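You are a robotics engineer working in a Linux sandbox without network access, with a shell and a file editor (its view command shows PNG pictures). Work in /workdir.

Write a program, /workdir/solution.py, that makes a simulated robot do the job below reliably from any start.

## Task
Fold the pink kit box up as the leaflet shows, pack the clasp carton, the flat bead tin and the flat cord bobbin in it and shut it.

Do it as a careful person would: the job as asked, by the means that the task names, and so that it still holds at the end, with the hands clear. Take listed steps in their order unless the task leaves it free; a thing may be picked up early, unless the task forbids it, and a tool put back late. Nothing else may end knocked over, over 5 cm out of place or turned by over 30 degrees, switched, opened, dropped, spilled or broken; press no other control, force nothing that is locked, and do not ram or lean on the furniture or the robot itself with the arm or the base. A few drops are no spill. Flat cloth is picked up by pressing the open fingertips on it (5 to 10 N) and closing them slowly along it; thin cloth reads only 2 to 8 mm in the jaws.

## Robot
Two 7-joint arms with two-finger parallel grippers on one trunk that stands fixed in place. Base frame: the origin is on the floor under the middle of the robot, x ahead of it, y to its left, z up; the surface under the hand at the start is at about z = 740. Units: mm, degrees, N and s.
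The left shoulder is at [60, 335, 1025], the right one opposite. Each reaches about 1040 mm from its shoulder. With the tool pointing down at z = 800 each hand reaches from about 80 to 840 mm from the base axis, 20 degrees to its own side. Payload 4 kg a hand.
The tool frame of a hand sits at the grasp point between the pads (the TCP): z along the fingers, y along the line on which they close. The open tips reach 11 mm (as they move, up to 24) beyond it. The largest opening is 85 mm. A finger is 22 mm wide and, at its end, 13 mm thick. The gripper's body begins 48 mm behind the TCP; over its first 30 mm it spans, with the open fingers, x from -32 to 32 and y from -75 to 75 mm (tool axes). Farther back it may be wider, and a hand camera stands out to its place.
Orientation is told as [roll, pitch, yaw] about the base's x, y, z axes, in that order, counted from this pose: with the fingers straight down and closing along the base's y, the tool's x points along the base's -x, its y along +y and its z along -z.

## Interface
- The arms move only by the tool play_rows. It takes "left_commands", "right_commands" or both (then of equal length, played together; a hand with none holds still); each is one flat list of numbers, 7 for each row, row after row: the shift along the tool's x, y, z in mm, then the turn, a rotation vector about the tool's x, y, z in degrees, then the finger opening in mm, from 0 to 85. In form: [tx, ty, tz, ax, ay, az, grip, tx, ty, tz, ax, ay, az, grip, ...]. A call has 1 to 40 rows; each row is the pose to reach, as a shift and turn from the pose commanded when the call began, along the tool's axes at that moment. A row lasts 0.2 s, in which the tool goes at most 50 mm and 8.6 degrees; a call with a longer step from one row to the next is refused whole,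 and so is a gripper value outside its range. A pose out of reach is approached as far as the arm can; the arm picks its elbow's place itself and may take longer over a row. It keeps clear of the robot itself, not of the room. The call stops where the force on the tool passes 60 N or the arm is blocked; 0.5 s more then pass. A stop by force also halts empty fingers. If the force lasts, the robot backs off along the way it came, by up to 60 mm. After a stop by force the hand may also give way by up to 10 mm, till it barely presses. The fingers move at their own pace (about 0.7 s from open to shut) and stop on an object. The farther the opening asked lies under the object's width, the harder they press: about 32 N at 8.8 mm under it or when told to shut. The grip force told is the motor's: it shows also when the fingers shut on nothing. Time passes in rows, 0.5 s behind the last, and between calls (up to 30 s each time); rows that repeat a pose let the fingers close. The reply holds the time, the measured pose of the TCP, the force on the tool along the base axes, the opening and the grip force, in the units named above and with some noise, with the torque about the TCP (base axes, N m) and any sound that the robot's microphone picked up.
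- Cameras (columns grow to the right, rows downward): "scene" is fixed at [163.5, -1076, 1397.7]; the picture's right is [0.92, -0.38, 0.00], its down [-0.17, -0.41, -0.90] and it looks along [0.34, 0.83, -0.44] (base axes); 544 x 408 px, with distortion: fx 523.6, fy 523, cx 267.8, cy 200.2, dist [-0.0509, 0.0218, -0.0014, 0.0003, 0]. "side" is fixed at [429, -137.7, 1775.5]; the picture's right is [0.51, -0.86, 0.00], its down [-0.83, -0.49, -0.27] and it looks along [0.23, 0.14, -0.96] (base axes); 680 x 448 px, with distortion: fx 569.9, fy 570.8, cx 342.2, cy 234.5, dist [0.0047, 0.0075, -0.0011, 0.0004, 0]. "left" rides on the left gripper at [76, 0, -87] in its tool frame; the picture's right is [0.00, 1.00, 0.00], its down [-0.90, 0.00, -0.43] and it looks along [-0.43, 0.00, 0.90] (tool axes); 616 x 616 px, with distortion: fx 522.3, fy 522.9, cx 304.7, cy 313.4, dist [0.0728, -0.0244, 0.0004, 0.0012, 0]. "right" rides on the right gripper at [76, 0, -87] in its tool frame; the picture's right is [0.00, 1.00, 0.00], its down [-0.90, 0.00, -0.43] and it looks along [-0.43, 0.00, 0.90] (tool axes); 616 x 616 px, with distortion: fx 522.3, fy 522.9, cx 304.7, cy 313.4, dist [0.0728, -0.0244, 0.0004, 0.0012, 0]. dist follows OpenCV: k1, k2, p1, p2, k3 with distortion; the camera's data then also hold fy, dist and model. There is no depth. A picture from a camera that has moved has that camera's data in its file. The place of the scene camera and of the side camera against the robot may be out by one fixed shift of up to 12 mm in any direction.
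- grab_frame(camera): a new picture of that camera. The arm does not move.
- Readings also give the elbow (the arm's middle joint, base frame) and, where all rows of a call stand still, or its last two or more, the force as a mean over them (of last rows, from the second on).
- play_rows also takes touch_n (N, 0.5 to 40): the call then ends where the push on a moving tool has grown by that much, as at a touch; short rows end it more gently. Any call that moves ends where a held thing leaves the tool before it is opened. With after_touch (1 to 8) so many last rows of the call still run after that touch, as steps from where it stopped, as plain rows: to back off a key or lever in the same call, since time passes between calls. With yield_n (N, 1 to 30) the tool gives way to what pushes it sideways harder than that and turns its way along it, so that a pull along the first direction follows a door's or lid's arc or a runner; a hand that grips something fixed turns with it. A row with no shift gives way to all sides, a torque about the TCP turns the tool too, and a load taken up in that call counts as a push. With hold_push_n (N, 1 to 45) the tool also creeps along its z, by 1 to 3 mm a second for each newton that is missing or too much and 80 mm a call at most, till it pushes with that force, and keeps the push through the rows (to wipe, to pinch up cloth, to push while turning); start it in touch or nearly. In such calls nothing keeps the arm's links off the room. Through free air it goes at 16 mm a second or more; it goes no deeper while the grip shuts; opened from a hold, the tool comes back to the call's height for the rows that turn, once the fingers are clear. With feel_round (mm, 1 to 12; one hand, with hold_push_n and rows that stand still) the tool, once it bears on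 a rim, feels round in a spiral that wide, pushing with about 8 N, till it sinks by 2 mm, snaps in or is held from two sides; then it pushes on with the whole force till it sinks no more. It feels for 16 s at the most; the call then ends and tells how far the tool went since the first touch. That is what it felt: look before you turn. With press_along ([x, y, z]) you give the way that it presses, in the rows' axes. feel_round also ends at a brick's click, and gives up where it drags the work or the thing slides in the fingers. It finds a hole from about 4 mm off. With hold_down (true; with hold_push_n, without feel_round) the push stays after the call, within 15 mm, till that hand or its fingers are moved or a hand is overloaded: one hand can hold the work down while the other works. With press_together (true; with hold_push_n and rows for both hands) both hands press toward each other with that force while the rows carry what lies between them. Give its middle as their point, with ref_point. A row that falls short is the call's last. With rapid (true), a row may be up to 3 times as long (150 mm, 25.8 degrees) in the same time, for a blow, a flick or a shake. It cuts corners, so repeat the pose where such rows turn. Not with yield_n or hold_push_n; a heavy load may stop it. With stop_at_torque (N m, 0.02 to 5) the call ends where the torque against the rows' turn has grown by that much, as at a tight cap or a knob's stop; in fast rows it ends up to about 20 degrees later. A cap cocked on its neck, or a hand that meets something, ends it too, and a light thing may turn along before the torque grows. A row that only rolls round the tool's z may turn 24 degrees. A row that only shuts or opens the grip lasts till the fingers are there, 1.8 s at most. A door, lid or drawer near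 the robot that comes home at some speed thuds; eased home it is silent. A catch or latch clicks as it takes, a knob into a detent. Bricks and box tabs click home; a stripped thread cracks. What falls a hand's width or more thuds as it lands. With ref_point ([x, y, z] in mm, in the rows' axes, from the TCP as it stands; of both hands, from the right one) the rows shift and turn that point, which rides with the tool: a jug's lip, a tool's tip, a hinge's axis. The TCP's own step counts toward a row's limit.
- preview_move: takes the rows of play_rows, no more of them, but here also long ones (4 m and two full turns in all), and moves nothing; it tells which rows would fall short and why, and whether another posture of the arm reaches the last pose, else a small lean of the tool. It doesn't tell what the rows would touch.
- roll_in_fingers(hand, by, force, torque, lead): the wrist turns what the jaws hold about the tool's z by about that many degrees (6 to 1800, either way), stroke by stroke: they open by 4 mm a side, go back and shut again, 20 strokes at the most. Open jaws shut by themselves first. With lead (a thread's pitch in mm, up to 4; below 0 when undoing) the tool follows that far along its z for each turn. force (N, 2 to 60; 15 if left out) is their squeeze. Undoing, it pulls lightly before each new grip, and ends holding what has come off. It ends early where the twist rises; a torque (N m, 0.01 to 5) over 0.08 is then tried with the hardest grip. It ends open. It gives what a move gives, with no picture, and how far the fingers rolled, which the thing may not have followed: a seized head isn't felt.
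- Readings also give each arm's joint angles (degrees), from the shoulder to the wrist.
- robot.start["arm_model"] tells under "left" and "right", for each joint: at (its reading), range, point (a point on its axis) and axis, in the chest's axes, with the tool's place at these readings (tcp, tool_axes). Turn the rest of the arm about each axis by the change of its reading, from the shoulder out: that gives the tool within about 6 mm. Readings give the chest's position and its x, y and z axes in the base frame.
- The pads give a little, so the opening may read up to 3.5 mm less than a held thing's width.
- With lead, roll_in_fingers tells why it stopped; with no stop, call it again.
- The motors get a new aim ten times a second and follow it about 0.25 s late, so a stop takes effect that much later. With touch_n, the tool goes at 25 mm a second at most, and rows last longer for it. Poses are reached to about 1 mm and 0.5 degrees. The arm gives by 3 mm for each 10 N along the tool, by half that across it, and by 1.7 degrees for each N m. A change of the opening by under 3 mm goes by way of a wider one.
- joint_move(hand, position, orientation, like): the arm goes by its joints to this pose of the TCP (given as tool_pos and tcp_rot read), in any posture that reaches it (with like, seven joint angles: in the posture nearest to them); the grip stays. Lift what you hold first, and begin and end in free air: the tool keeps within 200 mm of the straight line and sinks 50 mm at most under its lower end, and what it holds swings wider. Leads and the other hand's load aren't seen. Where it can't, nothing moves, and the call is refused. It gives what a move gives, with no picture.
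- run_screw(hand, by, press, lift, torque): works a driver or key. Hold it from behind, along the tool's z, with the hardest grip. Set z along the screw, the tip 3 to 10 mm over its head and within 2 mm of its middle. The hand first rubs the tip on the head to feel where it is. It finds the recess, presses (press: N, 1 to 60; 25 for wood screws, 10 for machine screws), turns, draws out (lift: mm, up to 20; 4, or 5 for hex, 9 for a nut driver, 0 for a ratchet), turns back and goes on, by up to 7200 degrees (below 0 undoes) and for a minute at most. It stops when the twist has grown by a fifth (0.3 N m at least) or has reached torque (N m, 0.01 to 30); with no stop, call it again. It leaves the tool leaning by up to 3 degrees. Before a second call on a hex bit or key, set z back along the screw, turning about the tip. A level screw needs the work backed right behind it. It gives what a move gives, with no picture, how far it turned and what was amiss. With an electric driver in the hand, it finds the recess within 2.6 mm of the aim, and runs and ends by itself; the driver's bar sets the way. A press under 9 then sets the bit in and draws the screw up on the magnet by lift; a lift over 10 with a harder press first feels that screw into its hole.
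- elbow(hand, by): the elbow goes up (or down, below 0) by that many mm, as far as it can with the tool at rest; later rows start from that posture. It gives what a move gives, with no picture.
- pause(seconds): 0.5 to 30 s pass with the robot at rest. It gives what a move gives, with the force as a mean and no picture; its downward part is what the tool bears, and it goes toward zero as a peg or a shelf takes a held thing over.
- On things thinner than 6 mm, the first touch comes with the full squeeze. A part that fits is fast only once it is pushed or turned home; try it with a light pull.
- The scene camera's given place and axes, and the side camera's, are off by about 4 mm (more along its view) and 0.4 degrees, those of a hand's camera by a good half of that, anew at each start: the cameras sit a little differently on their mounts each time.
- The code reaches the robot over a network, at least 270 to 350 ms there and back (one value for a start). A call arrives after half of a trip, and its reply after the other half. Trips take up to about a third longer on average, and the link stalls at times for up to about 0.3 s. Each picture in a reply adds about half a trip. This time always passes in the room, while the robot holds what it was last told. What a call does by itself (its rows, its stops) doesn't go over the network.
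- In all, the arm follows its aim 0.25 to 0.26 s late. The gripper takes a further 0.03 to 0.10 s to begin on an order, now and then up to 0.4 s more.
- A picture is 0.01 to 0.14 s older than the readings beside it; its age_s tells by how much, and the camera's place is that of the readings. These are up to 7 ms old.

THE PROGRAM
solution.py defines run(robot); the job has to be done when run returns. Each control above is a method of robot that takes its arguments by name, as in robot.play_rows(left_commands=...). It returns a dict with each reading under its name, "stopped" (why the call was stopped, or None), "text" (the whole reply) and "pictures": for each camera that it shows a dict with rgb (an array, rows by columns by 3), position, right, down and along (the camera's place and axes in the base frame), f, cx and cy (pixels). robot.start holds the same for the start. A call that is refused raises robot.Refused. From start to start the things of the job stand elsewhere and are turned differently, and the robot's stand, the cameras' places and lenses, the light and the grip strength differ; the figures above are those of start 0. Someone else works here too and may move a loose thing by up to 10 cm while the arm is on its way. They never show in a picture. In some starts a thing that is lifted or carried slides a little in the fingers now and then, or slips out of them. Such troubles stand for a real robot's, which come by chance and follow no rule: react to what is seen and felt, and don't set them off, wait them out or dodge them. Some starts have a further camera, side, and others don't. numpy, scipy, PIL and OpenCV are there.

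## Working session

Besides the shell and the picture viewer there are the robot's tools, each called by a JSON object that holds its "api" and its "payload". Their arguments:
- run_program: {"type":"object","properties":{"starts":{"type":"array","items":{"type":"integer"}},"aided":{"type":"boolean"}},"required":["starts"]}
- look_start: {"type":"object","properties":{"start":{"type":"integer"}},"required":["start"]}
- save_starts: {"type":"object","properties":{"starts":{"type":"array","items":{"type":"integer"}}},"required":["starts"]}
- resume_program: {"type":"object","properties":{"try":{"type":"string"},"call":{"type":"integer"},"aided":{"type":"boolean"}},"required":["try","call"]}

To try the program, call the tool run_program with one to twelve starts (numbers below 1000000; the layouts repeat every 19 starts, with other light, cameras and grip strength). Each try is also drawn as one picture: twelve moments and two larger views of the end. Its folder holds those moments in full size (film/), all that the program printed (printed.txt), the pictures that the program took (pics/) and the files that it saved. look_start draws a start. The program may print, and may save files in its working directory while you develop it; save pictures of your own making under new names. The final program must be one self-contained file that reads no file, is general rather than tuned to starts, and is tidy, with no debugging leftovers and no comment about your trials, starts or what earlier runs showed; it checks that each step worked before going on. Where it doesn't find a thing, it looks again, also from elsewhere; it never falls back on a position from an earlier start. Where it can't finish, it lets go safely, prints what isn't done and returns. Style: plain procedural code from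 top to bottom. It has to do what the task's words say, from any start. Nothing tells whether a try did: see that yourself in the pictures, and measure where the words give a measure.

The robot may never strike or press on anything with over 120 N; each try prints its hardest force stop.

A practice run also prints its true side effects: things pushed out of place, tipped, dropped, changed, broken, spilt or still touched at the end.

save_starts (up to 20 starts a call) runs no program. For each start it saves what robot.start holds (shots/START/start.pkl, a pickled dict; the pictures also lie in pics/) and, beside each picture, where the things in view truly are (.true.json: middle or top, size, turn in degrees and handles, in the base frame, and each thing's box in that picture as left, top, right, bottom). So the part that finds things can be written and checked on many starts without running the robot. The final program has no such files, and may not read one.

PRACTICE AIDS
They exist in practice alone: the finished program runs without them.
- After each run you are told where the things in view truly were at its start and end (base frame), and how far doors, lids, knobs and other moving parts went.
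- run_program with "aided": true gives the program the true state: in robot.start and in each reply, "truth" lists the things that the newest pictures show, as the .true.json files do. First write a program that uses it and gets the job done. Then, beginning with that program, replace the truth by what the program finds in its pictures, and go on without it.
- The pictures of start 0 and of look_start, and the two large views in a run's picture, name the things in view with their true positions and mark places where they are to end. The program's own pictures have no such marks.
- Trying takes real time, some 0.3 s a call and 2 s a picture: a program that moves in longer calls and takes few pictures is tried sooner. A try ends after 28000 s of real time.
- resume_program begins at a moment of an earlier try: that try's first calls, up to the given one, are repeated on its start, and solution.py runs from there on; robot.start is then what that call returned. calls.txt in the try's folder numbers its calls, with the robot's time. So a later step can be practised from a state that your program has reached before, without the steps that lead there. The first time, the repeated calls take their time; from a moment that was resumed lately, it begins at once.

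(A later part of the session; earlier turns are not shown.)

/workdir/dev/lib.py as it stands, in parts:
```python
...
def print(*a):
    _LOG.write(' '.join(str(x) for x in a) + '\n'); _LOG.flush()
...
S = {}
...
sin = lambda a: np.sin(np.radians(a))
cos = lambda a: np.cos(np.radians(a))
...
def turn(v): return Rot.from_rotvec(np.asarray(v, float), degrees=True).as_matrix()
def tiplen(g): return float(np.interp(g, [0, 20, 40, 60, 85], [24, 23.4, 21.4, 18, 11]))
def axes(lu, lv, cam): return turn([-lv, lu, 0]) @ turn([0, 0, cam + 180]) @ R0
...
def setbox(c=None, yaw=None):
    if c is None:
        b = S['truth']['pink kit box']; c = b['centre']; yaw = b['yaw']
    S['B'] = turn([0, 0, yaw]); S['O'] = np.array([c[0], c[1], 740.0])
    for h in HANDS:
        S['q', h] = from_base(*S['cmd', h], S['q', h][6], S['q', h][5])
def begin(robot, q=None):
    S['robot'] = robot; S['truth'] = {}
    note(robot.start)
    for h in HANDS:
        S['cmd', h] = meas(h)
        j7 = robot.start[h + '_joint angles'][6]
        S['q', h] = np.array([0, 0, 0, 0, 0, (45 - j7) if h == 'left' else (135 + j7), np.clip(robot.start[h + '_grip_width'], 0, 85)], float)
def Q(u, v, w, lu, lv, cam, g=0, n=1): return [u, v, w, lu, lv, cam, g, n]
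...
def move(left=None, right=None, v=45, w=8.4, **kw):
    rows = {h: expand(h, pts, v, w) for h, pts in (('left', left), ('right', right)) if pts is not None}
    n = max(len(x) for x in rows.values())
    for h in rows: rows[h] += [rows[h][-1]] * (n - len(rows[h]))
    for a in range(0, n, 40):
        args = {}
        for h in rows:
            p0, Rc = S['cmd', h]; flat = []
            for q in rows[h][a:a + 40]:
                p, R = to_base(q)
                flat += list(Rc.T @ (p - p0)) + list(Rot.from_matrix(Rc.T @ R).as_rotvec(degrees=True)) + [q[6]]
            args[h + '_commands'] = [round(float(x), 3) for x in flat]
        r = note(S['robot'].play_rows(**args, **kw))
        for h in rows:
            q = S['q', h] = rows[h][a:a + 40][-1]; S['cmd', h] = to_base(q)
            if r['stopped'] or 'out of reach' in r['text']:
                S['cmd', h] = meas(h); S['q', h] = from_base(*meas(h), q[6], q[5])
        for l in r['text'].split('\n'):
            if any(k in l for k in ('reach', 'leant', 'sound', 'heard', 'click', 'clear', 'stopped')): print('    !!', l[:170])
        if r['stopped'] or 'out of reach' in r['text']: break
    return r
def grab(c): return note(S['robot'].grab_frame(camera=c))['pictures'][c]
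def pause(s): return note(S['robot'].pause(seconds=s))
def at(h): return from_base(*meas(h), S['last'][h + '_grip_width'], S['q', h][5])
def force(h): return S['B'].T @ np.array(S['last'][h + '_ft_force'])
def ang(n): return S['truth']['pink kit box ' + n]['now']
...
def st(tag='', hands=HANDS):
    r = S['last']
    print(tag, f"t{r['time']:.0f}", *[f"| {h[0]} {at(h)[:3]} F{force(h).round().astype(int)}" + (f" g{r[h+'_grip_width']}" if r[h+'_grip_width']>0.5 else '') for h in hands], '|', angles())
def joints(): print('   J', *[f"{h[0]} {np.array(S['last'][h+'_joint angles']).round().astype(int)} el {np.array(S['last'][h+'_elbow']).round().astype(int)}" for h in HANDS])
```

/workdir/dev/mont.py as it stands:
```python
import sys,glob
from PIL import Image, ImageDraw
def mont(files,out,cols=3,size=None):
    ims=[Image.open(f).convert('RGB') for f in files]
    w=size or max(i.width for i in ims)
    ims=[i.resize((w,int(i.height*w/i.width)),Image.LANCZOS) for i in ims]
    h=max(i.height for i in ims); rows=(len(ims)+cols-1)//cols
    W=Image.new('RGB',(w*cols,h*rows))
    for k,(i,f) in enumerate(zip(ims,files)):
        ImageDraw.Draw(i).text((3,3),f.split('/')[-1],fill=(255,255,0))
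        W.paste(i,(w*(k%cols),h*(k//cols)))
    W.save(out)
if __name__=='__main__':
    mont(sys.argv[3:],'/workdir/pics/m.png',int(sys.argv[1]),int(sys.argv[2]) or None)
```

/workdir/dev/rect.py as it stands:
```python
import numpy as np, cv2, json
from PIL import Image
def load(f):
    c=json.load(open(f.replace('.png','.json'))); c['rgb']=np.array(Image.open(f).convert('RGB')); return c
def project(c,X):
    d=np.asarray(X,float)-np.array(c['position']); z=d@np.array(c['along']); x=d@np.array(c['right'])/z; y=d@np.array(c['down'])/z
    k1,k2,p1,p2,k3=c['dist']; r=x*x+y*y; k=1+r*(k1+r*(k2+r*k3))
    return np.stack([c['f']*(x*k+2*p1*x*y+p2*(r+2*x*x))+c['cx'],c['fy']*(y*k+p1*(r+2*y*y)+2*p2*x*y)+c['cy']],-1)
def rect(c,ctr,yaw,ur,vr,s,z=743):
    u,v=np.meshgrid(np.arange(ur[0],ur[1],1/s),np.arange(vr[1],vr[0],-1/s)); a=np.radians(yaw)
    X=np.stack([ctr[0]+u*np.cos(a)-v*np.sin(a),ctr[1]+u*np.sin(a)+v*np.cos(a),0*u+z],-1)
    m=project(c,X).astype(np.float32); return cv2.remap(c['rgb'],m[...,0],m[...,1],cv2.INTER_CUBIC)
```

```bash
cd /workdir; d=$(ls -d runs/* | tail -1); cat $d/log.txt | cut -c1-250
```

```text
above t7 | l [24.5 20.6  8. ] F[-5 -3 21] | r [  24.2 -200.9  121.7] F[-1  0  0] |  box [0 0 1] -86 t0
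   J l [ 17  67  -1  57 -29  80 -10] el [ 430  220 1189] r [ 15  39 -60 107  40  58  92] el [ 312 -274 1354]
 t11 | l [25.4 23.8  8.4] F[-3  1 19] | r [  24.3 -131.2    0. ] F[  2 -11   5] |  box [1 3 1] -87 t0
 t16 | l [26.  25.2  8.2] F[-2  2 18] | r [ 24.4 -95.7  51.8] F[0 0 0] | fw=3 box [1 5 1] -86 t0
 t17 | l [26.  25.1  8.3] F[-1  2 19] | r [  25.8 -130.2   52.1] F[1 0 0] | fw=3 box [1 5 1] -86 t0
   J l [ 17  67  -1  56 -29  80 -10] el [ 430  220 1189] r [ 15  49 -53 102  48  55  96] el [ 367 -258 1301]
top70 t21 | l [26.  25.   8.3] F[-1  2 18] | r [ 25.  -90.5  52.2] F[0 0 0] | fw=3 box [1 5 1] -86 t0
   off t24 | l [26.1 25.   8.3] F[-1  3 18] | r [  24.5 -130.3   11.2] F[ 0  1 -1] | fw=3 box [1 5 1] -86 t0
top90 t29 | l [26.1 24.9  8.3] F[-2  3 19] | r [ 24.5 -66.9  56.5] F[0 0 0] | fw=3 box [1 5 1] -86 t0
   off t32 | l [26.1 24.9  8.3] F[-2  2 18] | r [  24.8 -125.1   22.2] F[1 1 0] | fw=3 box [1 5 1] -86 t0
   20s t53 | l [26.3 24.7  8.3] F[-1  2 18] | r [  24.8 -124.9   22.4] F[0 0 1] | fw=3 box [1 5 1] -86 t0
top110 t58 | l [26.3 24.7  8.3] F[-2  3 18] | r [ 24.5 -47.8  55.3] F[0 0 0] | fw=3 box [1 5 1] -86 t0
   off t61 | l [26.4 24.6  8.3] F[-2  2 19] | r [  24.8 -110.1   40.7] F[ 0  0 -1] | fw=3 box [1 5 1] -86 t0
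top120 t65 | l [26.4 24.6  8.3] F[-2  3 17] | r [ 24.7 -38.   50.5] F[-1  0  0] | fw=3 box [1 4 1] -86 t0
   off t69 | l [26.4 24.6  8.3] F[-2  3 17] | r [ 25.6 -99.8  46.9] F[-1 -1  0] | fw=3 box [1 4 1] -86 t0
   20s t90 | l [26.6 24.4  8.2] F[-2  2 18] | r [ 25.5 -99.7  46.9] F[ 0 -1  0] | fw=3 box [1 4 1] -87 t0
top130 t94 | l [26.7 24.4  8.2] F[-1  2 18] | r [ 25.2 -30.6  45.4] F[0 0 0] | fw=3 box [1 4 1] -87 t0
   off t98 | l [26.7 24.4  8.2] F[-2  2 19] | r [ 24.4 -89.8  52.5] F[-1  1  0] | fw=3 box [1 4 1] -87 t0
top140 t102 | l [26.7 24.3  8.2] F[-1  2 19] | r [ 24.4 -23.4  39.2] F[ 0  0 -1] | fw=3 box [1 4 1] -87 t0
   off t105 | l [26.7 24.3  8.2] F[-2  1 18] | r [ 24.6 -78.9  55.7] F[0 0 1] | fw=3 box [1 4 1] -87 t0
```

```bash
cd /workdir; cat > dev/e3.py <<'E'
def run(robot):
    begin(robot); setbox()
    U=35
    move(left=[Q(U,10,100,-20,30,90),Q(U,10,15,-20,30,90),Q(U,10,-12,-20,30,90,n=4)],right=[Q(220,-90,60,0,0,270)]); st('above')
    grab('side')
    for lu,lv,g in ((0,0,0),(8,0,0),(16,0,0),(30,0,0),(0,0,30),(0,0,60),(0,0,85),(10,0,60),(25,0,60),(0,10,0),(0,25,0)):
        h=(g/2+13)*sin(lu)+11*sin(lv)
        move(right=[Q(220,-90,h+25,lu,lv,270,g),2,Q(220,-90,h+3,lu,lv,270,g)])
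        move(right=[Q(220,-90,h-12,lu,lv,270,g)],v=1,touch_n=3); print('shape',lu,lv,g,at('right'),force('right'))
    move(right=[Q(220,-160,60,0,0,270),Q(U,-160,40,0,0,270)])
    def trial(push,n,down,lean=0):
        setbox()
        c=lambda v,w,n=1: Q(U,v-11*cos(lean),w+11*abs(sin(lean)),0,lean,270,n=n)
        move(right=[c(-129,20),c(-129,4),c(-126,down,2),c(-122+push,down,3),2]); s=f"{at('right')[1:3]} F{force('right')}"
        for aa in ((4,8),(12,16)):
            move(right=[c(-54-(68-push)*cos(a),(68-push)*sin(a),n) for a in aa]); s+=f" | {at('right')[1:3]} F{force('right')} fw {ang('front wall')} z{S['truth']['pink kit box front wall']['centre'][2]}"
        move(right=[c(-135,25)]); print(push,n,down,lean,s,'rest',ang('front wall'))
    for a in ((8,2,-0.8),(8,4,-0.8),(8,1,-0.8),(5,2,-0.8),(12,2,-0.8),(8,2,-3),(8,2,-0.8,4),(8,2,-0.8,-3)): trial(*a)
E
sed -i "s/'clear', 'stopped')): print/'clear', 'stopped')) and 'as much as was asked' not in l: print/" dev/lib.py
cat dev/lib.py dev/e3.py > solution.py
```

```text
(no output)
```

{"api": "run_program", "payload": {"starts": [13], "aided": true}}

```text
start 13: the program ran to its end; ended at 112 s after 57 calls; force stops 0; side effects: none; picture: runs/011_start13/film.png
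truly, at the start (base frame, mm): pink kit box middle [500.0, 36.0, 741.0], turned -86.0 degrees; clasp carton middle [644.0, -313.0, 748.0], turned -121.0 degrees; pink kit box inside top [504.0, 36.0, 743.0], turned -86.0 degrees; flat bead tin middle [766.0, -217.0, 748.0], turned -59.0 degrees; flat cord bobbin middle [590.0, 268.0, 748.0], turned -104.0 degrees; pink kit box left outer wall middle [491.0, 164.0, 741.0], turned to -0.0 degrees (shut 90.0, open 0.0); pink kit box left wall top middle [489.0, 202.0, 741.0], turned to 0.0 degrees (shut 90.0, open 0.0); pink kit box left inner wall middle [486.0, 239.0, 741.0], turned to 0.0 degrees (shut 90.0, open 0.0); pink kit box left back ear middle [579.0, 155.0, 741.0], turned to 0.0 degrees (shut 90.0, open 0.0); pink kit box left front ear middle [405.0, 144.0, 741.0], turned to -0.0 degrees (shut 90.0, open 0.0); pink kit box left lid wing middle [667.0, 155.0, 741.0], turned to 0.0 degrees (shut 90.0, open 0.0); pink kit box back wall middle [588.0, 42.0, 741.0], turned to -0.0 degrees (shut 90.0, open 0.0); pink kit box front wall middle [412.0, 30.0, 741.0], turned to 0.0 degrees (shut 90.0, open 0.0); pink kit box lid middle [675.0, 48.0, 741.0], turned to -0.0 degrees (shut 90.0, open 0.0); pink kit box right inner wall middle [513.0, -167.0, 741.0], turned to 0.0 degrees (shut 90.0, open 0.0); pink kit box right wall top middle [510.0, -129.0, 741.0], turned to 0.0 degrees (shut 90.0, open 0.0)
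truly, at the end (base frame, mm): pink kit box middle [565.0, 42.0, 742.0], turned -83.0 degrees; clasp carton middle [644.0, -313.0, 748.0], turned -121.0 degrees; pink kit box inside top [569.0, 42.0, 743.0], turned -83.0 degrees; flat bead tin middle [766.0, -217.0, 748.0], turned -59.0 degrees; flat cord bobbin middle [610.0, 272.0, 748.0], turned -97.0 degrees; pink kit box front wall middle [477.0, 31.0, 742.0], turned to 1.0 degrees (shut 90.0, open 0.0); pink kit box right front ear middle [492.0, -82.0, 742.0], turned to 0.0 degrees (shut 90.0, open 0.0); pink kit box right outer wall middle [580.0, -85.0, 742.0], turned to 0.0 degrees (shut 90.0, open 0.0); pink kit box back wall middle [653.0, 52.0, 742.0], turned to -0.0 degrees (shut 90.0, open 0.0); pink kit box right wall top middle [584.0, -123.0, 742.0], turned to -0.0 degrees (shut 90.0, open 0.0); pink kit box left front ear middle [465.0, 144.0, 742.0], turned to 0.0 degrees (shut 90.0, open 0.0); pink kit box right back ear middle [665.0, -61.0, 742.0], turned to 0.0 degrees (shut 90.0, open 0.0); pink kit box left outer wall middle [549.0, 169.0, 742.0], turned to 0.0 degrees (shut 90.0, open 0.0); pink kit box right inner wall middle [589.0, -160.0, 742.0], turned to -0.0 degrees (shut 90.0, open 0.0); pink kit box left back ear middle [638.0, 165.0, 742.0], turned to 0.0 degrees (shut 90.0, open 0.0); pink kit box left wall top middle [545.0, 206.0, 742.0], turned to 0.0 degrees (shut 90.0, open 0.0)
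truly, parts that move: pink kit box left outer wall turns from 90 (shut) to 0 (open) degrees: -0 at the start, -0 to -0 on the way, 0 at the end; pink kit box left wall top turns from 90 (shut) to 0 (open) degrees: 0 at the start, 0 to 0 on the way, 0 at the end; pink kit box left inner wall turns from 90 (shut) to 0 (open) degrees: 0 at the start, 0 to 0 on the way, 0 at the end; pink kit box left back ear turns from 90 (shut) to 0 (open) degrees: 0 at the start, 0 to 0 on the way, 0 at the end; pink kit box left front ear turns from 90 (shut) to 0 (open) degrees: -0 at the start, -0 to -0 on the way, 0 at the end; pink kit box left lid wing turns from 90 (shut) to 0 (open) degrees: 0 at the start, 0 to 0 on the way, 0 at the end; pink kit box back wall turns from 90 (shut) to 0 (open) degrees: -0 at the start, -0 to -0 on the way, -0 at the end; pink kit box front wall turns from 90 (shut) to 0 (open) degrees: 0 at the start, 0 to 1.2 on the way, 1 at the end
```

```bash
cd /workdir; d=$(ls -d runs/* | tail -1); cat $d/log.txt | cut -c1-250
```

```text
above t8 | l [34.5 10.7  7.8] F[-9 -7 35] | r [219.4 -89.6  60. ] F[-1  0  0] |  box [0 0 1] -86 t0
shape 0 0 0 [220.4 -89.9  -0.2  -0.    0.2 270.1   0.2] [ 0.2  0.4 -0.5]
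shape 8 0 0 [219.9 -89.9   0.8   7.8  -0.2 269.6   0.2] [0.4 1.2 0.7]
shape 16 0 0 [220.3 -89.8   2.   15.9   0.  270.1   0.2] [ 0.9 -0.3  1.3]
shape 30 0 0 [219.4 -90.1   3.9  30.3   0.  270.2   0.2] [ 0.3 -0.2  1.2]
shape 0 0 30 [220.1 -90.2   1.2  -0.1   0.1 270.   29.2] [-0.3  0.2  0.8]
shape 0 0 60 [220.1 -89.7   1.3   0.3  -0.  270.   61. ] [ 0.5 -0.4  0.8]
shape 0 0 85 [219.7 -90.4   0.1  -0.3  -0.2 270.   85.3] [-0.3 -0.2  0.9]
shape 10 0 60 [220.3 -89.5   7.3  10.   -0.  270.   60. ] [-0.2 -0.8  0.5]
shape 25 0 60 [219.5 -90.   17.4  25.1   0.2 270.2  60. ] [ 0.7 -0.3  1.6]
shape 0 10 0 [220.5 -90.4   1.9  -0.2  10.  269.8   0. ] [0.1 0.4 0.3]
shape 0 25 0 [219.6 -90.    4.5   0.4  25.  269.8   0. ] [0.1 0.1 1. ]
8 2 -0.8 0 [-126.5   -0.3] F[ 0.4 -2.1  3.4] | [-125.2    8.5] F[-0.6  0.7 -0.3] fw -0.0 z742.0 | [-123.3   16.7] F[-0.3 -0.6 -0.2] fw -0.0 z742.0 rest -0.0
8 4 -0.8 0 [-125.7    0. ] F[-0.4 -0.6  2.8] | [-125.2    8.7] F[-0.5  0.   0.1] fw -0.0 z742.0 | [-124.4   16.5] F[-0.1 -0.1  0.3] fw -0.0 z742.0 rest -0.0
8 1 -0.8 0 [-126.    -0.2] F[-0.1 -2.9  2.4] | [-125.5    8.1] F[ 0.3 -0.  -0.3] fw -0.0 z742.0 | [-124.    16.5] F[ 0.2 -0.7  0.7] fw -0.0 z742.0 rest -0.0
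5 2 -0.8 0 [-128.3    0. ] F[-0.4 -0.2  0.6] | [-128.8    9.1] F[ 0.5 -0.5 -0.2] fw -0.0 z742.0 | [-126.2   17.3] F[0.2 0.6 0.3] fw -0.0 z742.0 rest -0.0
12 2 -0.8 0 [-122.5   -0.1] F[-0.5 -0.3 -0.1] | [-121.7    7.8] F[-0.3 -1.1 -0.2] fw 0.1 z742.0 | [-119.9   15.4] F[ 0.3  0.1 -0.1] fw 0.1 z742.0 rest 0.1
8 2 -3 0 [-128.4   -0.2] F[-0.8 -4.5  7.8] | [-125.6    8.5] F[-0.4  0.  -0.1] fw 0.6 z742.0 | [-123.6   17.1] F[-0.4  0.3 -0.1] fw 0.6 z742.0 rest 0.6
8 2 -0.8 4 [-126.3    0.6] F[-0.1 -3.1  2.9] | [-125.4    9.4] F[ 0.2 -0.2  0.6] fw 1.2 z742.0 | [-123.3   17.4] F[ 0.4 -0.   0.6] fw 1.2 z742.0 rest 1.2
8 2 -0.8 -3 [-126.9    0.4] F[ 0.5 -2.8  3.1] | [-124.9    8.9] F[-1.  -1.3  0.6] fw 1.0 z742.0 | [-123.5   17.1] F[ 0.  -0.5 -0.2] fw 1.0 z742.0 rest 1.0
```

```bash
cd /workdir; sed -i 's/\[0, 20, 40, 60, 85\], \[24, 23.4, 21.4, 18, 11\]/[0, 15, 30, 45, 60, 72, 85], [23.9, 24.2, 23.7, 22.1, 19.4, 16.2, 11.1]/' dev/lib.py; cat > dev/e3.py <<'E'
def run(robot):
    begin(robot); setbox()
    U=35
    move(left=[Q(U,10,100,-20,30,90),Q(U,10,15,-20,30,90),Q(U,10,-10,-20,30,90,n=4)],right=[Q(U,-200,120,0,0,270)]); st('above')
    grab('side')
    def trial(push,n,down,lean=0):
        setbox()
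        c=lambda v,w,n=1: Q(U,v-11*cos(lean),w+11*abs(sin(lean)),0,lean,270,n=n)
        move(right=[c(-129,20),c(-129,4),c(-126,down,2),c(-122+push,down,3),2]); s=f"{at('right')[1:3]} F{force('right')}"
        for aa in ((4,8),(12,16)):
            move(right=[c(-54-(68-push)*cos(a),(68-push)*sin(a),n) for a in aa]); s+=f" | {at('right')[1:3]} F{force('right')} fw {ang('front wall')} z{S['truth']['pink kit box front wall']['centre'][2]}"
        move(right=[c(-135,25)]); print(push,n,down,lean,s,'rest',ang('front wall')); st('      ',['left'])
    for a in ((8,2,-0.8),(8,4,-0.8),(8,1,-0.8),(5,2,-0.8),(12,2,-0.8),(8,2,-3),(8,2,-0.8,4),(8,2,-0.8,-3)): trial(*a)
E
cat dev/lib.py dev/e3.py > solution.py
```

```text
(no output)
```

{"api": "run_program", "payload": {"starts": [13], "aided": true}}

```text
start 13: the program ran to its end; ended at 65 s after 34 calls; force stops 0; side effects: kit mailer is still touched; picture: runs/012_start13/film.png
truly, at the start (base frame, mm): pink kit box middle [500.0, 36.0, 741.0], turned -86.0 degrees; clasp carton middle [644.0, -313.0, 748.0], turned -121.0 degrees; pink kit box inside top [504.0, 36.0, 743.0], turned -86.0 degrees; flat bead tin middle [766.0, -217.0, 748.0], turned -59.0 degrees; flat cord bobbin middle [590.0, 268.0, 748.0], turned -104.0 degrees; pink kit box left outer wall middle [491.0, 164.0, 741.0], turned to -0.0 degrees (shut 90.0, open 0.0); pink kit box left wall top middle [489.0, 202.0, 741.0], turned to 0.0 degrees (shut 90.0, open 0.0); pink kit box left inner wall middle [486.0, 239.0, 741.0], turned to 0.0 degrees (shut 90.0, open 0.0); pink kit box left back ear middle [579.0, 155.0, 741.0], turned to 0.0 degrees (shut 90.0, open 0.0); pink kit box left front ear middle [405.0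, 144.0, 741.0], turned to -0.0 degrees (shut 90.0, open 0.0); pink kit box left lid wing middle [667.0, 155.0, 741.0], turned to 0.0 degrees (shut 90.0, open 0.0); pink kit box back wall middle [588.0, 42.0, 741.0], turned to -0.0 degrees (shut 90.0, open 0.0); pink kit box front wall middle [412.0, 30.0, 741.0], turned to 0.0 degrees (shut 90.0, open 0.0); pink kit box lid middle [675.0, 48.0, 741.0], turned to -0.0 degrees (shut 90.0, open 0.0); pink kit box right inner wall middle [513.0, -167.0, 741.0], turned to 0.0 degrees (shut 90.0, open 0.0); pink kit box right wall top middle [510.0, -129.0, 741.0], turned to 0.0 degrees (shut 90.0, open 0.0)
truly, at the end (base frame, mm): pink kit box middle [508.0, 34.0, 741.0], turned -86.0 degrees; clasp carton middle [644.0, -313.0, 748.0], turned -121.0 degrees; pink kit box inside top [512.0, 35.0, 743.0], turned -86.0 degrees; flat bead tin middle [766.0, -217.0, 748.0], turned -59.0 degrees; flat cord bobbin middle [590.0, 268.0, 748.0], turned -104.0 degrees; pink kit box back wall middle [597.0, 40.0, 742.0], turned to 0.0 degrees (shut 90.0, open 0.0); pink kit box front wall middle [420.0, 29.0, 742.0], turned to 0.1 degrees (shut 90.0, open 0.0); pink kit box right outer wall middle [517.0, -93.0, 742.0], turned to 0.5 degrees (shut 90.0, open 0.0); pink kit box right front ear middle [429.0, -85.0, 742.0], turned to 0.0 degrees (shut 90.0, open 0.0); pink kit box right back ear middle [603.0, -73.0, 742.0], turned to 0.2 degrees (shut 90.0, open 0.0); pink kit box right wall top middle [519.0, -131.0, 742.0], turned to -0.1 degrees (shut 90.0, open 0.0); pink kit box left back ear middle [588.0, 154.0, 742.0], turned to 0.0 degrees (shut 90.0, open 0.0); pink kit box lid middle [683.0, 46.0, 742.0], turned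 to -0.1 degrees (shut 90.0, open 0.0); pink kit box left outer wall middle [500.0, 162.0, 742.0], turned to 0.1 degrees (shut 90.0, open 0.0); pink kit box left front ear middle [414.0, 142.0, 742.0], turned to 0.0 degrees (shut 90.0, open 0.0); pink kit box right lid wing middle [690.0, -61.0, 742.0], turned to 0.1 degrees (shut 90.0, open 0.0)
truly, parts that move: pink kit box left outer wall turns from 90 (shut) to 0 (open) degrees: -0 at the start, -0 to 0.2 on the way, 0.1 at the end; pink kit box left wall top turns from 90 (shut) to 0 (open) degrees: 0 at the start, 0 to 0 on the way, 0 at the end; pink kit box left inner wall turns from 90 (shut) to 0 (open) degrees: 0 at the start, 0 to 0 on the way, 0 at the end; pink kit box left back ear turns from 90 (shut) to 0 (open) degrees: 0 at the start, 0 to 0 on the way, 0 at the end; pink kit box left front ear turns from 90 (shut) to 0 (open) degrees: -0 at the start, -0 to -0 on the way, 0 at the end; pink kit box left lid wing turns from 90 (shut) to 0 (open) degrees: 0 at the start, 0 to 0 on the way, 0 at the end; pink kit box back wall turns from 90 (shut) to 0 (open) degrees: -0 at the start, -0 to 0.1 on the way, 0 at the end; pink kit box front wall turns from 90 (shut) to 0 (open) degrees: 0 at the start, 0 to 12.8 on the way, 0.1 at the end
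```

```bash
cd /workdir; d=$(ls -d runs/* | tail -1); cat $d/log.txt | cut -c1-250
```

```text
above t7 | l [35.  10.8  8. ] F[-7 -6 30] | r [  34.4 -200.9  121.6] F[-1  0  0] |  box [0 0 1] -86 t0
8 2 -0.8 0 [-132.4   -0. ] F[ 1.1 -9.6  4.1] | [-130.6    6.8] F[-0.4 -8.8 -1.2] fw 5.5 z745.0 | [-129.4   14.6] F[ 1.1 -9.  -1.3] fw 12.1 z749.0 rest 0.1
       t14 | l [36.5 14.3  8.1] F[-4 -2 29] |  box [1 3 1] -86 t0
8 4 -0.8 0 [-133.5   -0.1] F[  0.8 -13.    6.1] | [-132.7    6.7] F[  0.6 -10.8  -1. ] fw 5.4 z745.0 | [-130.7   14.7] F[ -0.2 -11.1  -1.5] fw 12.3 z749.0 rest 0.0
       t23 | l [35.4 12.8  8. ] F[-3  2 28] |  box [1 2 1] -86 t0
8 1 -0.8 0 [-134.2    0.2] F[  1.5 -12.1   4.2] | [-133.9    6.6] F[  1.9 -13.6  -0.8] fw 5.5 z745.0 | [-132.4   14.3] F[  1.1 -12.   -0.6] fw 12.0 z749.0 rest 0.0
       t29 | l [34.4 11.2  7.9] F[-3  2 27] |  box [0 0 1] -86 t0
5 2 -0.8 0 [-134.     0.1] F[ 0.2 -7.9  3.2] | [-133.4    7.4] F[-0.4 -6.9 -1. ] fw 6.1 z745.0 | [-132.2   15.4] F[ 1.6 -7.2 -2. ] fw 12.8 z749.0 rest 0.1
       t36 | l [34.4 11.2  7.9] F[-3  2 27] |  box [0 0 1] -86 t0
12 2 -0.8 0 [-131.4    0.1] F[  1.1 -14.8   5.3] | [-131.     5.6] F[  0.2 -13.8  -0.3] fw 4.3 z744.0 | [-129.8   13.3] F[  1.7 -14.6  -0.3] fw 11.0 z748.0 rest 0.1
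       t43 | l [34.6 13.3  7.9] F[-2  5 27] |  box [-1  3  1] -86 t0
8 2 -3 0 [-134.2    0.2] F[  1.8 -12.8   8.7] | [-133.8    6.9] F[ -0.4 -11.5  -1.2] fw 5.8 z745.0 | [-132.2   15.4] F[ -1.  -10.9  -1.5] fw 12.8 z749.0 rest 0.1
       t50 | l [35.5 10.3  7.9] F[-2  5 26] |  box [0 0 1] -86 t0
8 2 -0.8 4 [-134.1    1. ] F[  0.4 -11.1   3. ] | [-133.7    7.8] F[ -0.  -11.5   0. ] fw 5.7 z745.0 | [-132.5   15. ] F[  1.7 -11.6  -0.6] fw 11.7 z748.0 rest 0.1
       t57 | l [35.6 10.4  7.9] F[-2  5 26] |  box [0 0 1] -86 t0
8 2 -0.8 -3 [-133.7    0.4] F[  2.5 -14.4   4.2] | [-133.1    6.9] F[  0.7 -11.4  -1.1] fw 5.4 z745.0 | [-132.1   15.1] F[  1.6 -13.1   0.5] fw 12.2 z749.0 rest 0.1
       t64 | l [35.6 10.4  7.9] F[-2  5 27] |  box [1 0 1] -86 t0
```

```bash
cd /workdir; cat > dev/e3.py <<'E'
def run(robot):
    begin(robot); setbox()
    U=35
    move(left=[Q(U,15,100,-20,30,90),Q(U,15,15,-20,30,90),Q(U,15,-10,-20,30,90,n=4)],right=[Q(U,-200,120,0,0,270)]); st('above'); joints()
    grab('side')
    push=12
    move(right=[Q(U,-140,40,0,0,270),Q(U,-140,6,0,0,270),Q(U,-137,-0.8,0,0,270,n=2),Q(U,-133+push,-0.8,0,0,270,n=4),2]); st()
    for a0 in (0,20,40):
        move(right=[Q(U,-65-(68-push)*cos(a),(68-push)*sin(a),0,0,270,n=2) for a in range(a0+5,a0+21,5)]); st()
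    move(right=[Q(U,-130,48,0,0,270)]); st(); joints()
    if ang('front wall')<20: return
    def tipat(a):
        if a<=90: return Q(U,-62-68*cos(a)-1.5*sin(a),68*sin(a)-12,0,0,270,n=2)
        return Q(U,-62-56*cos(a)-1.5*sin(a),1.5+56*sin(a)-1.5*cos(a),0,0,270,n=2)
    for top in (70,90,110,120,130,140):
        move(right=[tipat(a) for a in range(max(top-50,30),top+1,10)]+[6]); st(f'top{top}')
        if top==120: grab('scene')
        move(right=[tipat(a) for a in range(top-10,max(top-61,19),-10)]); st('   off',['right'])
        if top in (90,120): pause(20); st('   20s',['right'])
E
cat dev/lib.py dev/e3.py > solution.py
```

```text
(no output)
```

{"api": "run_program", "payload": {"starts": [13], "aided": true}}

```text
start 13: the program ran to its end; ended at 106 s after 22 calls; force stops 0; side effects: kit mailer is still touched; kit mailer front is still touched; picture: runs/013_start13/film.png
truly, at the start (base frame, mm): pink kit box middle [500.0, 36.0, 741.0], turned -86.0 degrees; clasp carton middle [644.0, -313.0, 748.0], turned -121.0 degrees; pink kit box inside top [504.0, 36.0, 743.0], turned -86.0 degrees; flat bead tin middle [766.0, -217.0, 748.0], turned -59.0 degrees; flat cord bobbin middle [590.0, 268.0, 748.0], turned -104.0 degrees; pink kit box left outer wall middle [491.0, 164.0, 741.0], turned to -0.0 degrees (shut 90.0, open 0.0); pink kit box left wall top middle [489.0, 202.0, 741.0], turned to 0.0 degrees (shut 90.0, open 0.0); pink kit box left inner wall middle [486.0, 239.0, 741.0], turned to 0.0 degrees (shut 90.0, open 0.0); pink kit box left back ear middle [579.0, 155.0, 741.0], turned to 0.0 degrees (shut 90.0, open 0.0); pink kit box left front ear middle [405.0, 144.0, 741.0], turned to -0.0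 degrees (shut 90.0, open 0.0); pink kit box left lid wing middle [667.0, 155.0, 741.0], turned to 0.0 degrees (shut 90.0, open 0.0); pink kit box back wall middle [588.0, 42.0, 741.0], turned to -0.0 degrees (shut 90.0, open 0.0); pink kit box front wall middle [412.0, 30.0, 741.0], turned to 0.0 degrees (shut 90.0, open 0.0); pink kit box lid middle [675.0, 48.0, 741.0], turned to -0.0 degrees (shut 90.0, open 0.0); pink kit box right inner wall middle [513.0, -167.0, 741.0], turned to 0.0 degrees (shut 90.0, open 0.0); pink kit box right wall top middle [510.0, -129.0, 741.0], turned to 0.0 degrees (shut 90.0, open 0.0)
truly, at the end (base frame, mm): pink kit box middle [508.0, 34.0, 741.0], turned -87.0 degrees; clasp carton middle [644.0, -313.0, 748.0], turned -121.0 degrees; pink kit box inside top [511.0, 34.0, 743.0], turned -87.0 degrees; flat bead tin middle [766.0, -217.0, 748.0], turned -59.0 degrees; flat cord bobbin middle [590.0, 268.0, 748.0], turned -104.0 degrees; pink kit box front wall middle [445.0, 31.0, 775.0], turned to 76.1 degrees (shut 90.0, open 0.0); pink kit box back wall middle [596.0, 39.0, 742.0], turned to 0.1 degrees (shut 90.0, open 0.0); pink kit box right front ear middle [451.0, -83.0, 773.0], turned to -1.3 degrees (shut 90.0, open 0.0); pink kit box right outer wall middle [515.0, -94.0, 742.0], turned to 0.1 degrees (shut 90.0, open 0.0); pink kit box right back ear middle [601.0, -75.0, 742.0], turned to 0.5 degrees (shut 90.0, open 0.0); pink kit box right wall top middle [517.0, -132.0, 742.0], turned to -0.1 degrees (shut 90.0, open 0.0); pink kit box lid middle [683.0, 44.0, 742.0], turned to -0.1 degrees (shut 90.0, open 0.0); pink kit box left back ear middle [588.0, 153.0, 742.0], turned to 0.0 degrees (shut 90.0, open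 0.0); pink kit box left front ear middle [439.0, 144.0, 773.0], turned to -1.3 degrees (shut 90.0, open 0.0); pink kit box left outer wall middle [500.0, 162.0, 742.0], turned to 0.1 degrees (shut 90.0, open 0.0); pink kit box right lid wing middle [688.0, -63.0, 742.0], turned to -0.0 degrees (shut 90.0, open 0.0)
truly, parts that move: pink kit box left outer wall turns from 90 (shut) to 0 (open) degrees: -0 at the start, -0 to 0.5 on the way, 0.1 at the end; pink kit box left wall top turns from 90 (shut) to 0 (open) degrees: 0 at the start, 0 to 0 on the way, 0 at the end; pink kit box left inner wall turns from 90 (shut) to 0 (open) degrees: 0 at the start, 0 to 0 on the way, 0 at the end; pink kit box left back ear turns from 90 (shut) to 0 (open) degrees: 0 at the start, 0 to 0 on the way, 0 at the end; pink kit box left front ear turns from 90 (shut) to 0 (open) degrees: -0 at the start, -1.3 to -0 on the way, -1.3 at the end; pink kit box left lid wing turns from 90 (shut) to 0 (open) degrees: 0 at the start, 0 to 0 on the way, 0 at the end; pink kit box back wall turns from 90 (shut) to 0 (open) degrees: -0 at the start, -0 to 0.1 on the way, 0.1 at the end; pink kit box front wall turns from 90 (shut) to 0 (open) degrees: 0 at the start, 0 to 135.1 on the way, 76.1 at the end
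```

```bash
cd /workdir; d=$(ls -d runs/* | tail -1); cat $d/log.txt | cut -c1-250
```

```text
above t7 | l [34.7 15.6  8. ] F[-8 -6 30] | r [  34.1 -200.7  121.8] F[-1  0  0] |  box [0 0 1] -86 t0
   J l [ 18  67  -1  57 -30  80 -11] el [ 428  214 1189] r [ 13  38 -60 108  40  58  93] el [ 311 -281 1356]
 t10 | l [36.5 20.   8.1] F[-4  1 28] | r [  34.3 -130.2    0.1] F[  1 -13   5] |  box [1 4 1] -87 t0
 t13 | l [36.8 21.2  8.1] F[-4  1 27] | r [  35.  -126.8   17.2] F[  0 -12   0] | fw=14 box [1 5 1] -86 t0
 t15 | l [37.1 22.7  8.1] F[-1  4 26] | r [  34.4 -117.    35. ] F[  1 -13   3] | fw=29 box [2 8 1] -87 t0
 t18 | l [37.1 22.8  8.1] F[-2  4 27] | r [  34.4 -102.    53. ] F[  4 -16  12] | fw=49 box [2 8 1] -87 t0
 t19 | l [37.1 22.9  8.1] F[-3  4 26] | r [  34.7 -130.    47.8] F[0 0 0] | fw=20 box [2 8 1] -87 t0
   J l [ 18  67  -1  57 -30  79 -10] el [ 430  215 1192] r [ 14  49 -53 103  48  54  96] el [ 367 -263 1302]
top70 t23 | l [37.2 22.9  8.1] F[-2  4 26] | r [ 33.8 -88.9  53.1] F[ 0 -5  2] | fw=64 box [2 8 1] -87 t0
   off t26 | r [  34.7 -127.7   11.2] F[ 0 -1  0] | fw=32 box [2 8 1] -87 t0
top90 t30 | l [37.2 22.8  8.1] F[-2  5 27] | r [ 34.2 -65.3  57.4] F[-1 -2  1] | fw=84 box [2 8 1] -87 t0
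   off t33 | r [  34.5 -122.2   22.3] F[0 0 0] | fw=43 box [2 8 1] -87 t0
   20s t54 | r [  34.6 -121.9   22.8] F[0 1 1] | fw=43 box [3 8 1] -87 t0
top110 t59 | l [37.5 22.4  8.1] F[-1  4 27] | r [ 34.8 -44.9  55.6] F[ 1 -2  1] | fw=105 box [3 8 1] -87 t0
   off t62 | r [  35.2 -107.2   39.7] F[0 0 0] | fw=55 box [3 8 1] -87 t0
top120 t66 | l [37.6 22.3  8.1] F[-2  3 27] | r [ 34.9 -36.4  51.5] F[-1 -2  2] | fw=115 box [3 8 1] -87 t0
   off t70 | r [ 35.2 -97.9  47.5] F[0 1 0] | fw=63 box [3 8 1] -87 t0
   20s t91 | r [ 35.2 -97.8  47.4] F[ 1 -1  0] | fw=63 box [3 8 1] -87 t0
top130 t95 | l [37.5 22.   8.3] F[-2  3 27] | r [ 35.1 -28.   46.9] F[ 0 -1  4] | fw=125 box [3 8 1] -87 t0
   off t99 | r [ 34.3 -87.3  53.2] F[-1  1  0] | fw=69 box [3 8 1] -87 t0
top140 t103 | l [37.6 21.9  8.3] F[-2  3 26] | r [ 34.8 -20.8  40.8] F[ 0 -2  4] | fw=135 lfe=-1 rfe=-1 box [3 8 1] -87 t0
   off t106 | r [ 35.2 -75.9  54.9] F[0 0 0] | fw=76 lfe=-1 rfe=-1 box [3 8 1] -87 t0
```

```bash
cd /workdir
cat > dev/e3.py <<'E'
def run(robot):
    begin(robot); setbox()
    grab('side')
    move(right=[Q(330,-40,120,0,0,180)])
    for lu,cam,g,h in ((65,180,0,30),(80,180,0,50),(45,90,0,40),(60,90,0,60),(75,90,0,80)):
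        move(right=[Q(330,-40,h+40,lu,0,cam,g),Q(330,-40,h,lu,0,cam,g),2])
        move(right=[Q(330,-40,0,lu,0,cam,g)],v=2,touch_n=3); print('shape',lu,cam,g,at('right'),force('right'),S['last']['right_moment'])
        move(right=[Q(330,-40,h+40,lu,0,cam,g)])
    U=103
    move(left=[Q(60,-5,100,-20,0,-90),Q(60,-5,15,-20,0,-90),Q(60,-5,-10,-20,0,-90,n=4)],right=[Q(200,150,120,0,0,180),Q(U,230,40,0,0,180)]); st('above'); joints()
    grab('side')
    push=7; L=218-54
    c=lambda a,r,n=2: Q(U,54+8+r*cos(a),r*sin(a)-0.8,0,0,180,n=n)
    move(right=[Q(U,232,6,0,0,180),c(0,L+4),c(0,L-push,3),2]); st()
    for a0 in (0,15,30,45,60,75):
        move(right=[c(a,L-push) for a in (a0+5,a0+10,a0+15)]); st(f'{a0+15}')
        if ang('back wall')<2: return
    grab('scene')
    move(right=[c(a,L-push,1) for a in (80,70,60,50)]+[c(50,L+25)]); st('off')
E
cat dev/lib.py dev/e3.py > solution.py
```

```text
(no output)
```

{"api": "run_program", "payload": {"starts": [13], "aided": true}}

```text
start 13: the program ran to its end; ended at 57 s after 21 calls; force stops 0; side effects: kit mailer is still touched; picture: runs/014_start13/film.png
truly, at the start (base frame, mm): pink kit box middle [500.0, 36.0, 741.0], turned -86.0 degrees; clasp carton middle [644.0, -313.0, 748.0], turned -121.0 degrees; pink kit box inside top [504.0, 36.0, 743.0], turned -86.0 degrees; flat bead tin middle [766.0, -217.0, 748.0], turned -59.0 degrees; flat cord bobbin middle [590.0, 268.0, 748.0], turned -104.0 degrees; pink kit box left outer wall middle [491.0, 164.0, 741.0], turned to -0.0 degrees (shut 90.0, open 0.0); pink kit box left wall top middle [489.0, 202.0, 741.0], turned to 0.0 degrees (shut 90.0, open 0.0); pink kit box left inner wall middle [486.0, 239.0, 741.0],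 turned to 0.0 degrees (shut 90.0, open 0.0); pink kit box left back ear middle [579.0, 155.0, 741.0], turned to 0.0 degrees (shut 90.0, open 0.0); pink kit box left front ear middle [405.0, 144.0, 741.0], turned to -0.0 degrees (shut 90.0, open 0.0); pink kit box left lid wing middle [667.0, 155.0, 741.0], turned to 0.0 degrees (shut 90.0, open 0.0); pink kit box back wall middle [588.0, 42.0, 741.0], turned to -0.0 degrees (shut 90.0, open 0.0); pink kit box front wall middle [412.0, 30.0, 741.0], turned to 0.0 degrees (shut 90.0, open 0.0); pink kit box lid middle [675.0, 48.0, 741.0], turned to -0.0 degrees (shut 90.0, open 0.0); pink kit box right inner wall middle [513.0, -167.0, 741.0], turned to 0.0 degrees (shut 90.0, open 0.0); pink kit box right wall top middle [510.0, -129.0, 741.0], turned to 0.0 degrees (shut 90.0, open 0.0)
truly, at the end (base frame, mm): pink kit box middle [500.0, 36.0, 741.0], turned -86.0 degrees; clasp carton middle [644.0, -313.0, 748.0], turned -121.0 degrees; pink kit box inside top [504.0, 36.0, 743.0], turned -86.0 degrees; flat bead tin middle [766.0, -217.0, 748.0], turned -59.0 degrees; flat cord bobbin middle [590.0, 268.0, 748.0], turned -104.0 degrees; pink kit box right lid wing middle [682.0, -60.0, 742.0], turned to -0.0 degrees (shut 90.0, open 0.0); pink kit box right outer wall middle [508.0, -92.0, 741.0], turned to 0.0 degrees (shut 90.0, open 0.0); pink kit box front wall middle [412.0, 30.0, 741.0], turned to 0.0 degrees (shut 90.0, open 0.0); pink kit box right front ear middle [420.0, -84.0, 742.0], turned to 0.0 degrees (shut 90.0, open 0.0); pink kit box back wall middle [588.0, 42.0, 742.0], turned to 0.0 degrees (shut 90.0, open 0.0); pink kit box right back ear middle [594.0, -72.0, 742.0], turned to 0.0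 degrees (shut 90.0, open 0.0); pink kit box right wall top middle [511.0, -130.0, 742.0], turned to -0.0 degrees (shut 90.0, open 0.0); pink kit box lid middle [675.0, 47.0, 742.0], turned to -0.0 degrees (shut 90.0, open 0.0); pink kit box tuck flap middle [758.0, 53.0, 742.0], turned to 0.0 degrees (shut 90.0, open 0.0); pink kit box right inner wall middle [513.0, -167.0, 742.0], turned to -0.0 degrees (shut 90.0, open 0.0); pink kit box left outer wall middle [491.0, 164.0, 741.0], turned to 0.0 degrees (shut 90.0, open 0.0)
truly, parts that move: pink kit box left outer wall turns from 90 (shut) to 0 (open) degrees: -0 at the start, -0 to -0 on the way, 0 at the end; pink kit box left wall top turns from 90 (shut) to 0 (open) degrees: 0 at the start, 0 to 0 on the way, 0 at the end; pink kit box left inner wall turns from 90 (shut) to 0 (open) degrees: 0 at the start, 0 to 0 on the way, 0 at the end; pink kit box left back ear turns from 90 (shut) to 0 (open) degrees: 0 at the start, 0 to 0 on the way, 0 at the end; pink kit box left front ear turns from 90 (shut) to 0 (open) degrees: -0 at the start, -0 to -0 on the way, -0 at the end; pink kit box left lid wing turns from 90 (shut) to 0 (open) degrees: 0 at the start, 0 to 0 on the way, 0 at the end; pink kit box back wall turns from 90 (shut) to 0 (open) degrees: -0 at the start, -0 to -0 on the way, 0 at the end; pink kit box front wall turns from 90 (shut) to 0 (open) degrees: 0 at the start, 0 to 0 on the way, 0 at the end
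```

```bash
cd /workdir; d=$(ls -d runs/* | tail -1); cat $d/log.txt | cut -c1-250
```

```text
shape 65 180 0 [330.1 -40.4  10.   65.2  -0.  180.    0. ] [-0.6  0.2  0.3] [0.0, -0.01, -0.04]
shape 80 180 0 [329.4 -40.1  32.9  79.7  -0.1 179.8   0. ] [0.6 0.2 0.2] [-0.04, 0.02, -0.02]
shape 45 90 0 [330.6 -40.1   6.1  45.1   0.1  90.2   0. ] [ 0.4  0.2 -0.5] [-0.01, 0.04, 0.0]
shape 60 90 0 [328.9 -40.1  14.8  59.9  -0.   89.8   0. ] [0.1 0.2 0.7] [-0.02, 0.0, 0.03]
shape 75 90 0 [330.8 -39.4  25.4  75.   -0.3  89.9   0. ] [-0.2  0.   0.3] [-0.02, 0.0, -0.01]
above t52 | l [60.6 -6.   3.3] F[-5 -6 25] | r [101.4 227.3  40.4] F[ 0  0 -1] |  box [0 0 1] -86 t0
   J l [  9  53 -33  96  21  26 130] el [ 390  285 1281] r [ 22  82 -27   3  27  95  71] el [ 448 -176 1082]
 t55 | l [60.6 -5.9  3.3] F[-5 -6 25] | r [101.5 220.2   2.7] F[-1  2  4] |  box [0 0 1] -86 t0
15 t57 | l [60.7 -5.8  3.3] F[-5 -6 25] | r [101.8 212.3  39.6] F[ 0  0 -1] |  box [0 0 1] -86 t0
```

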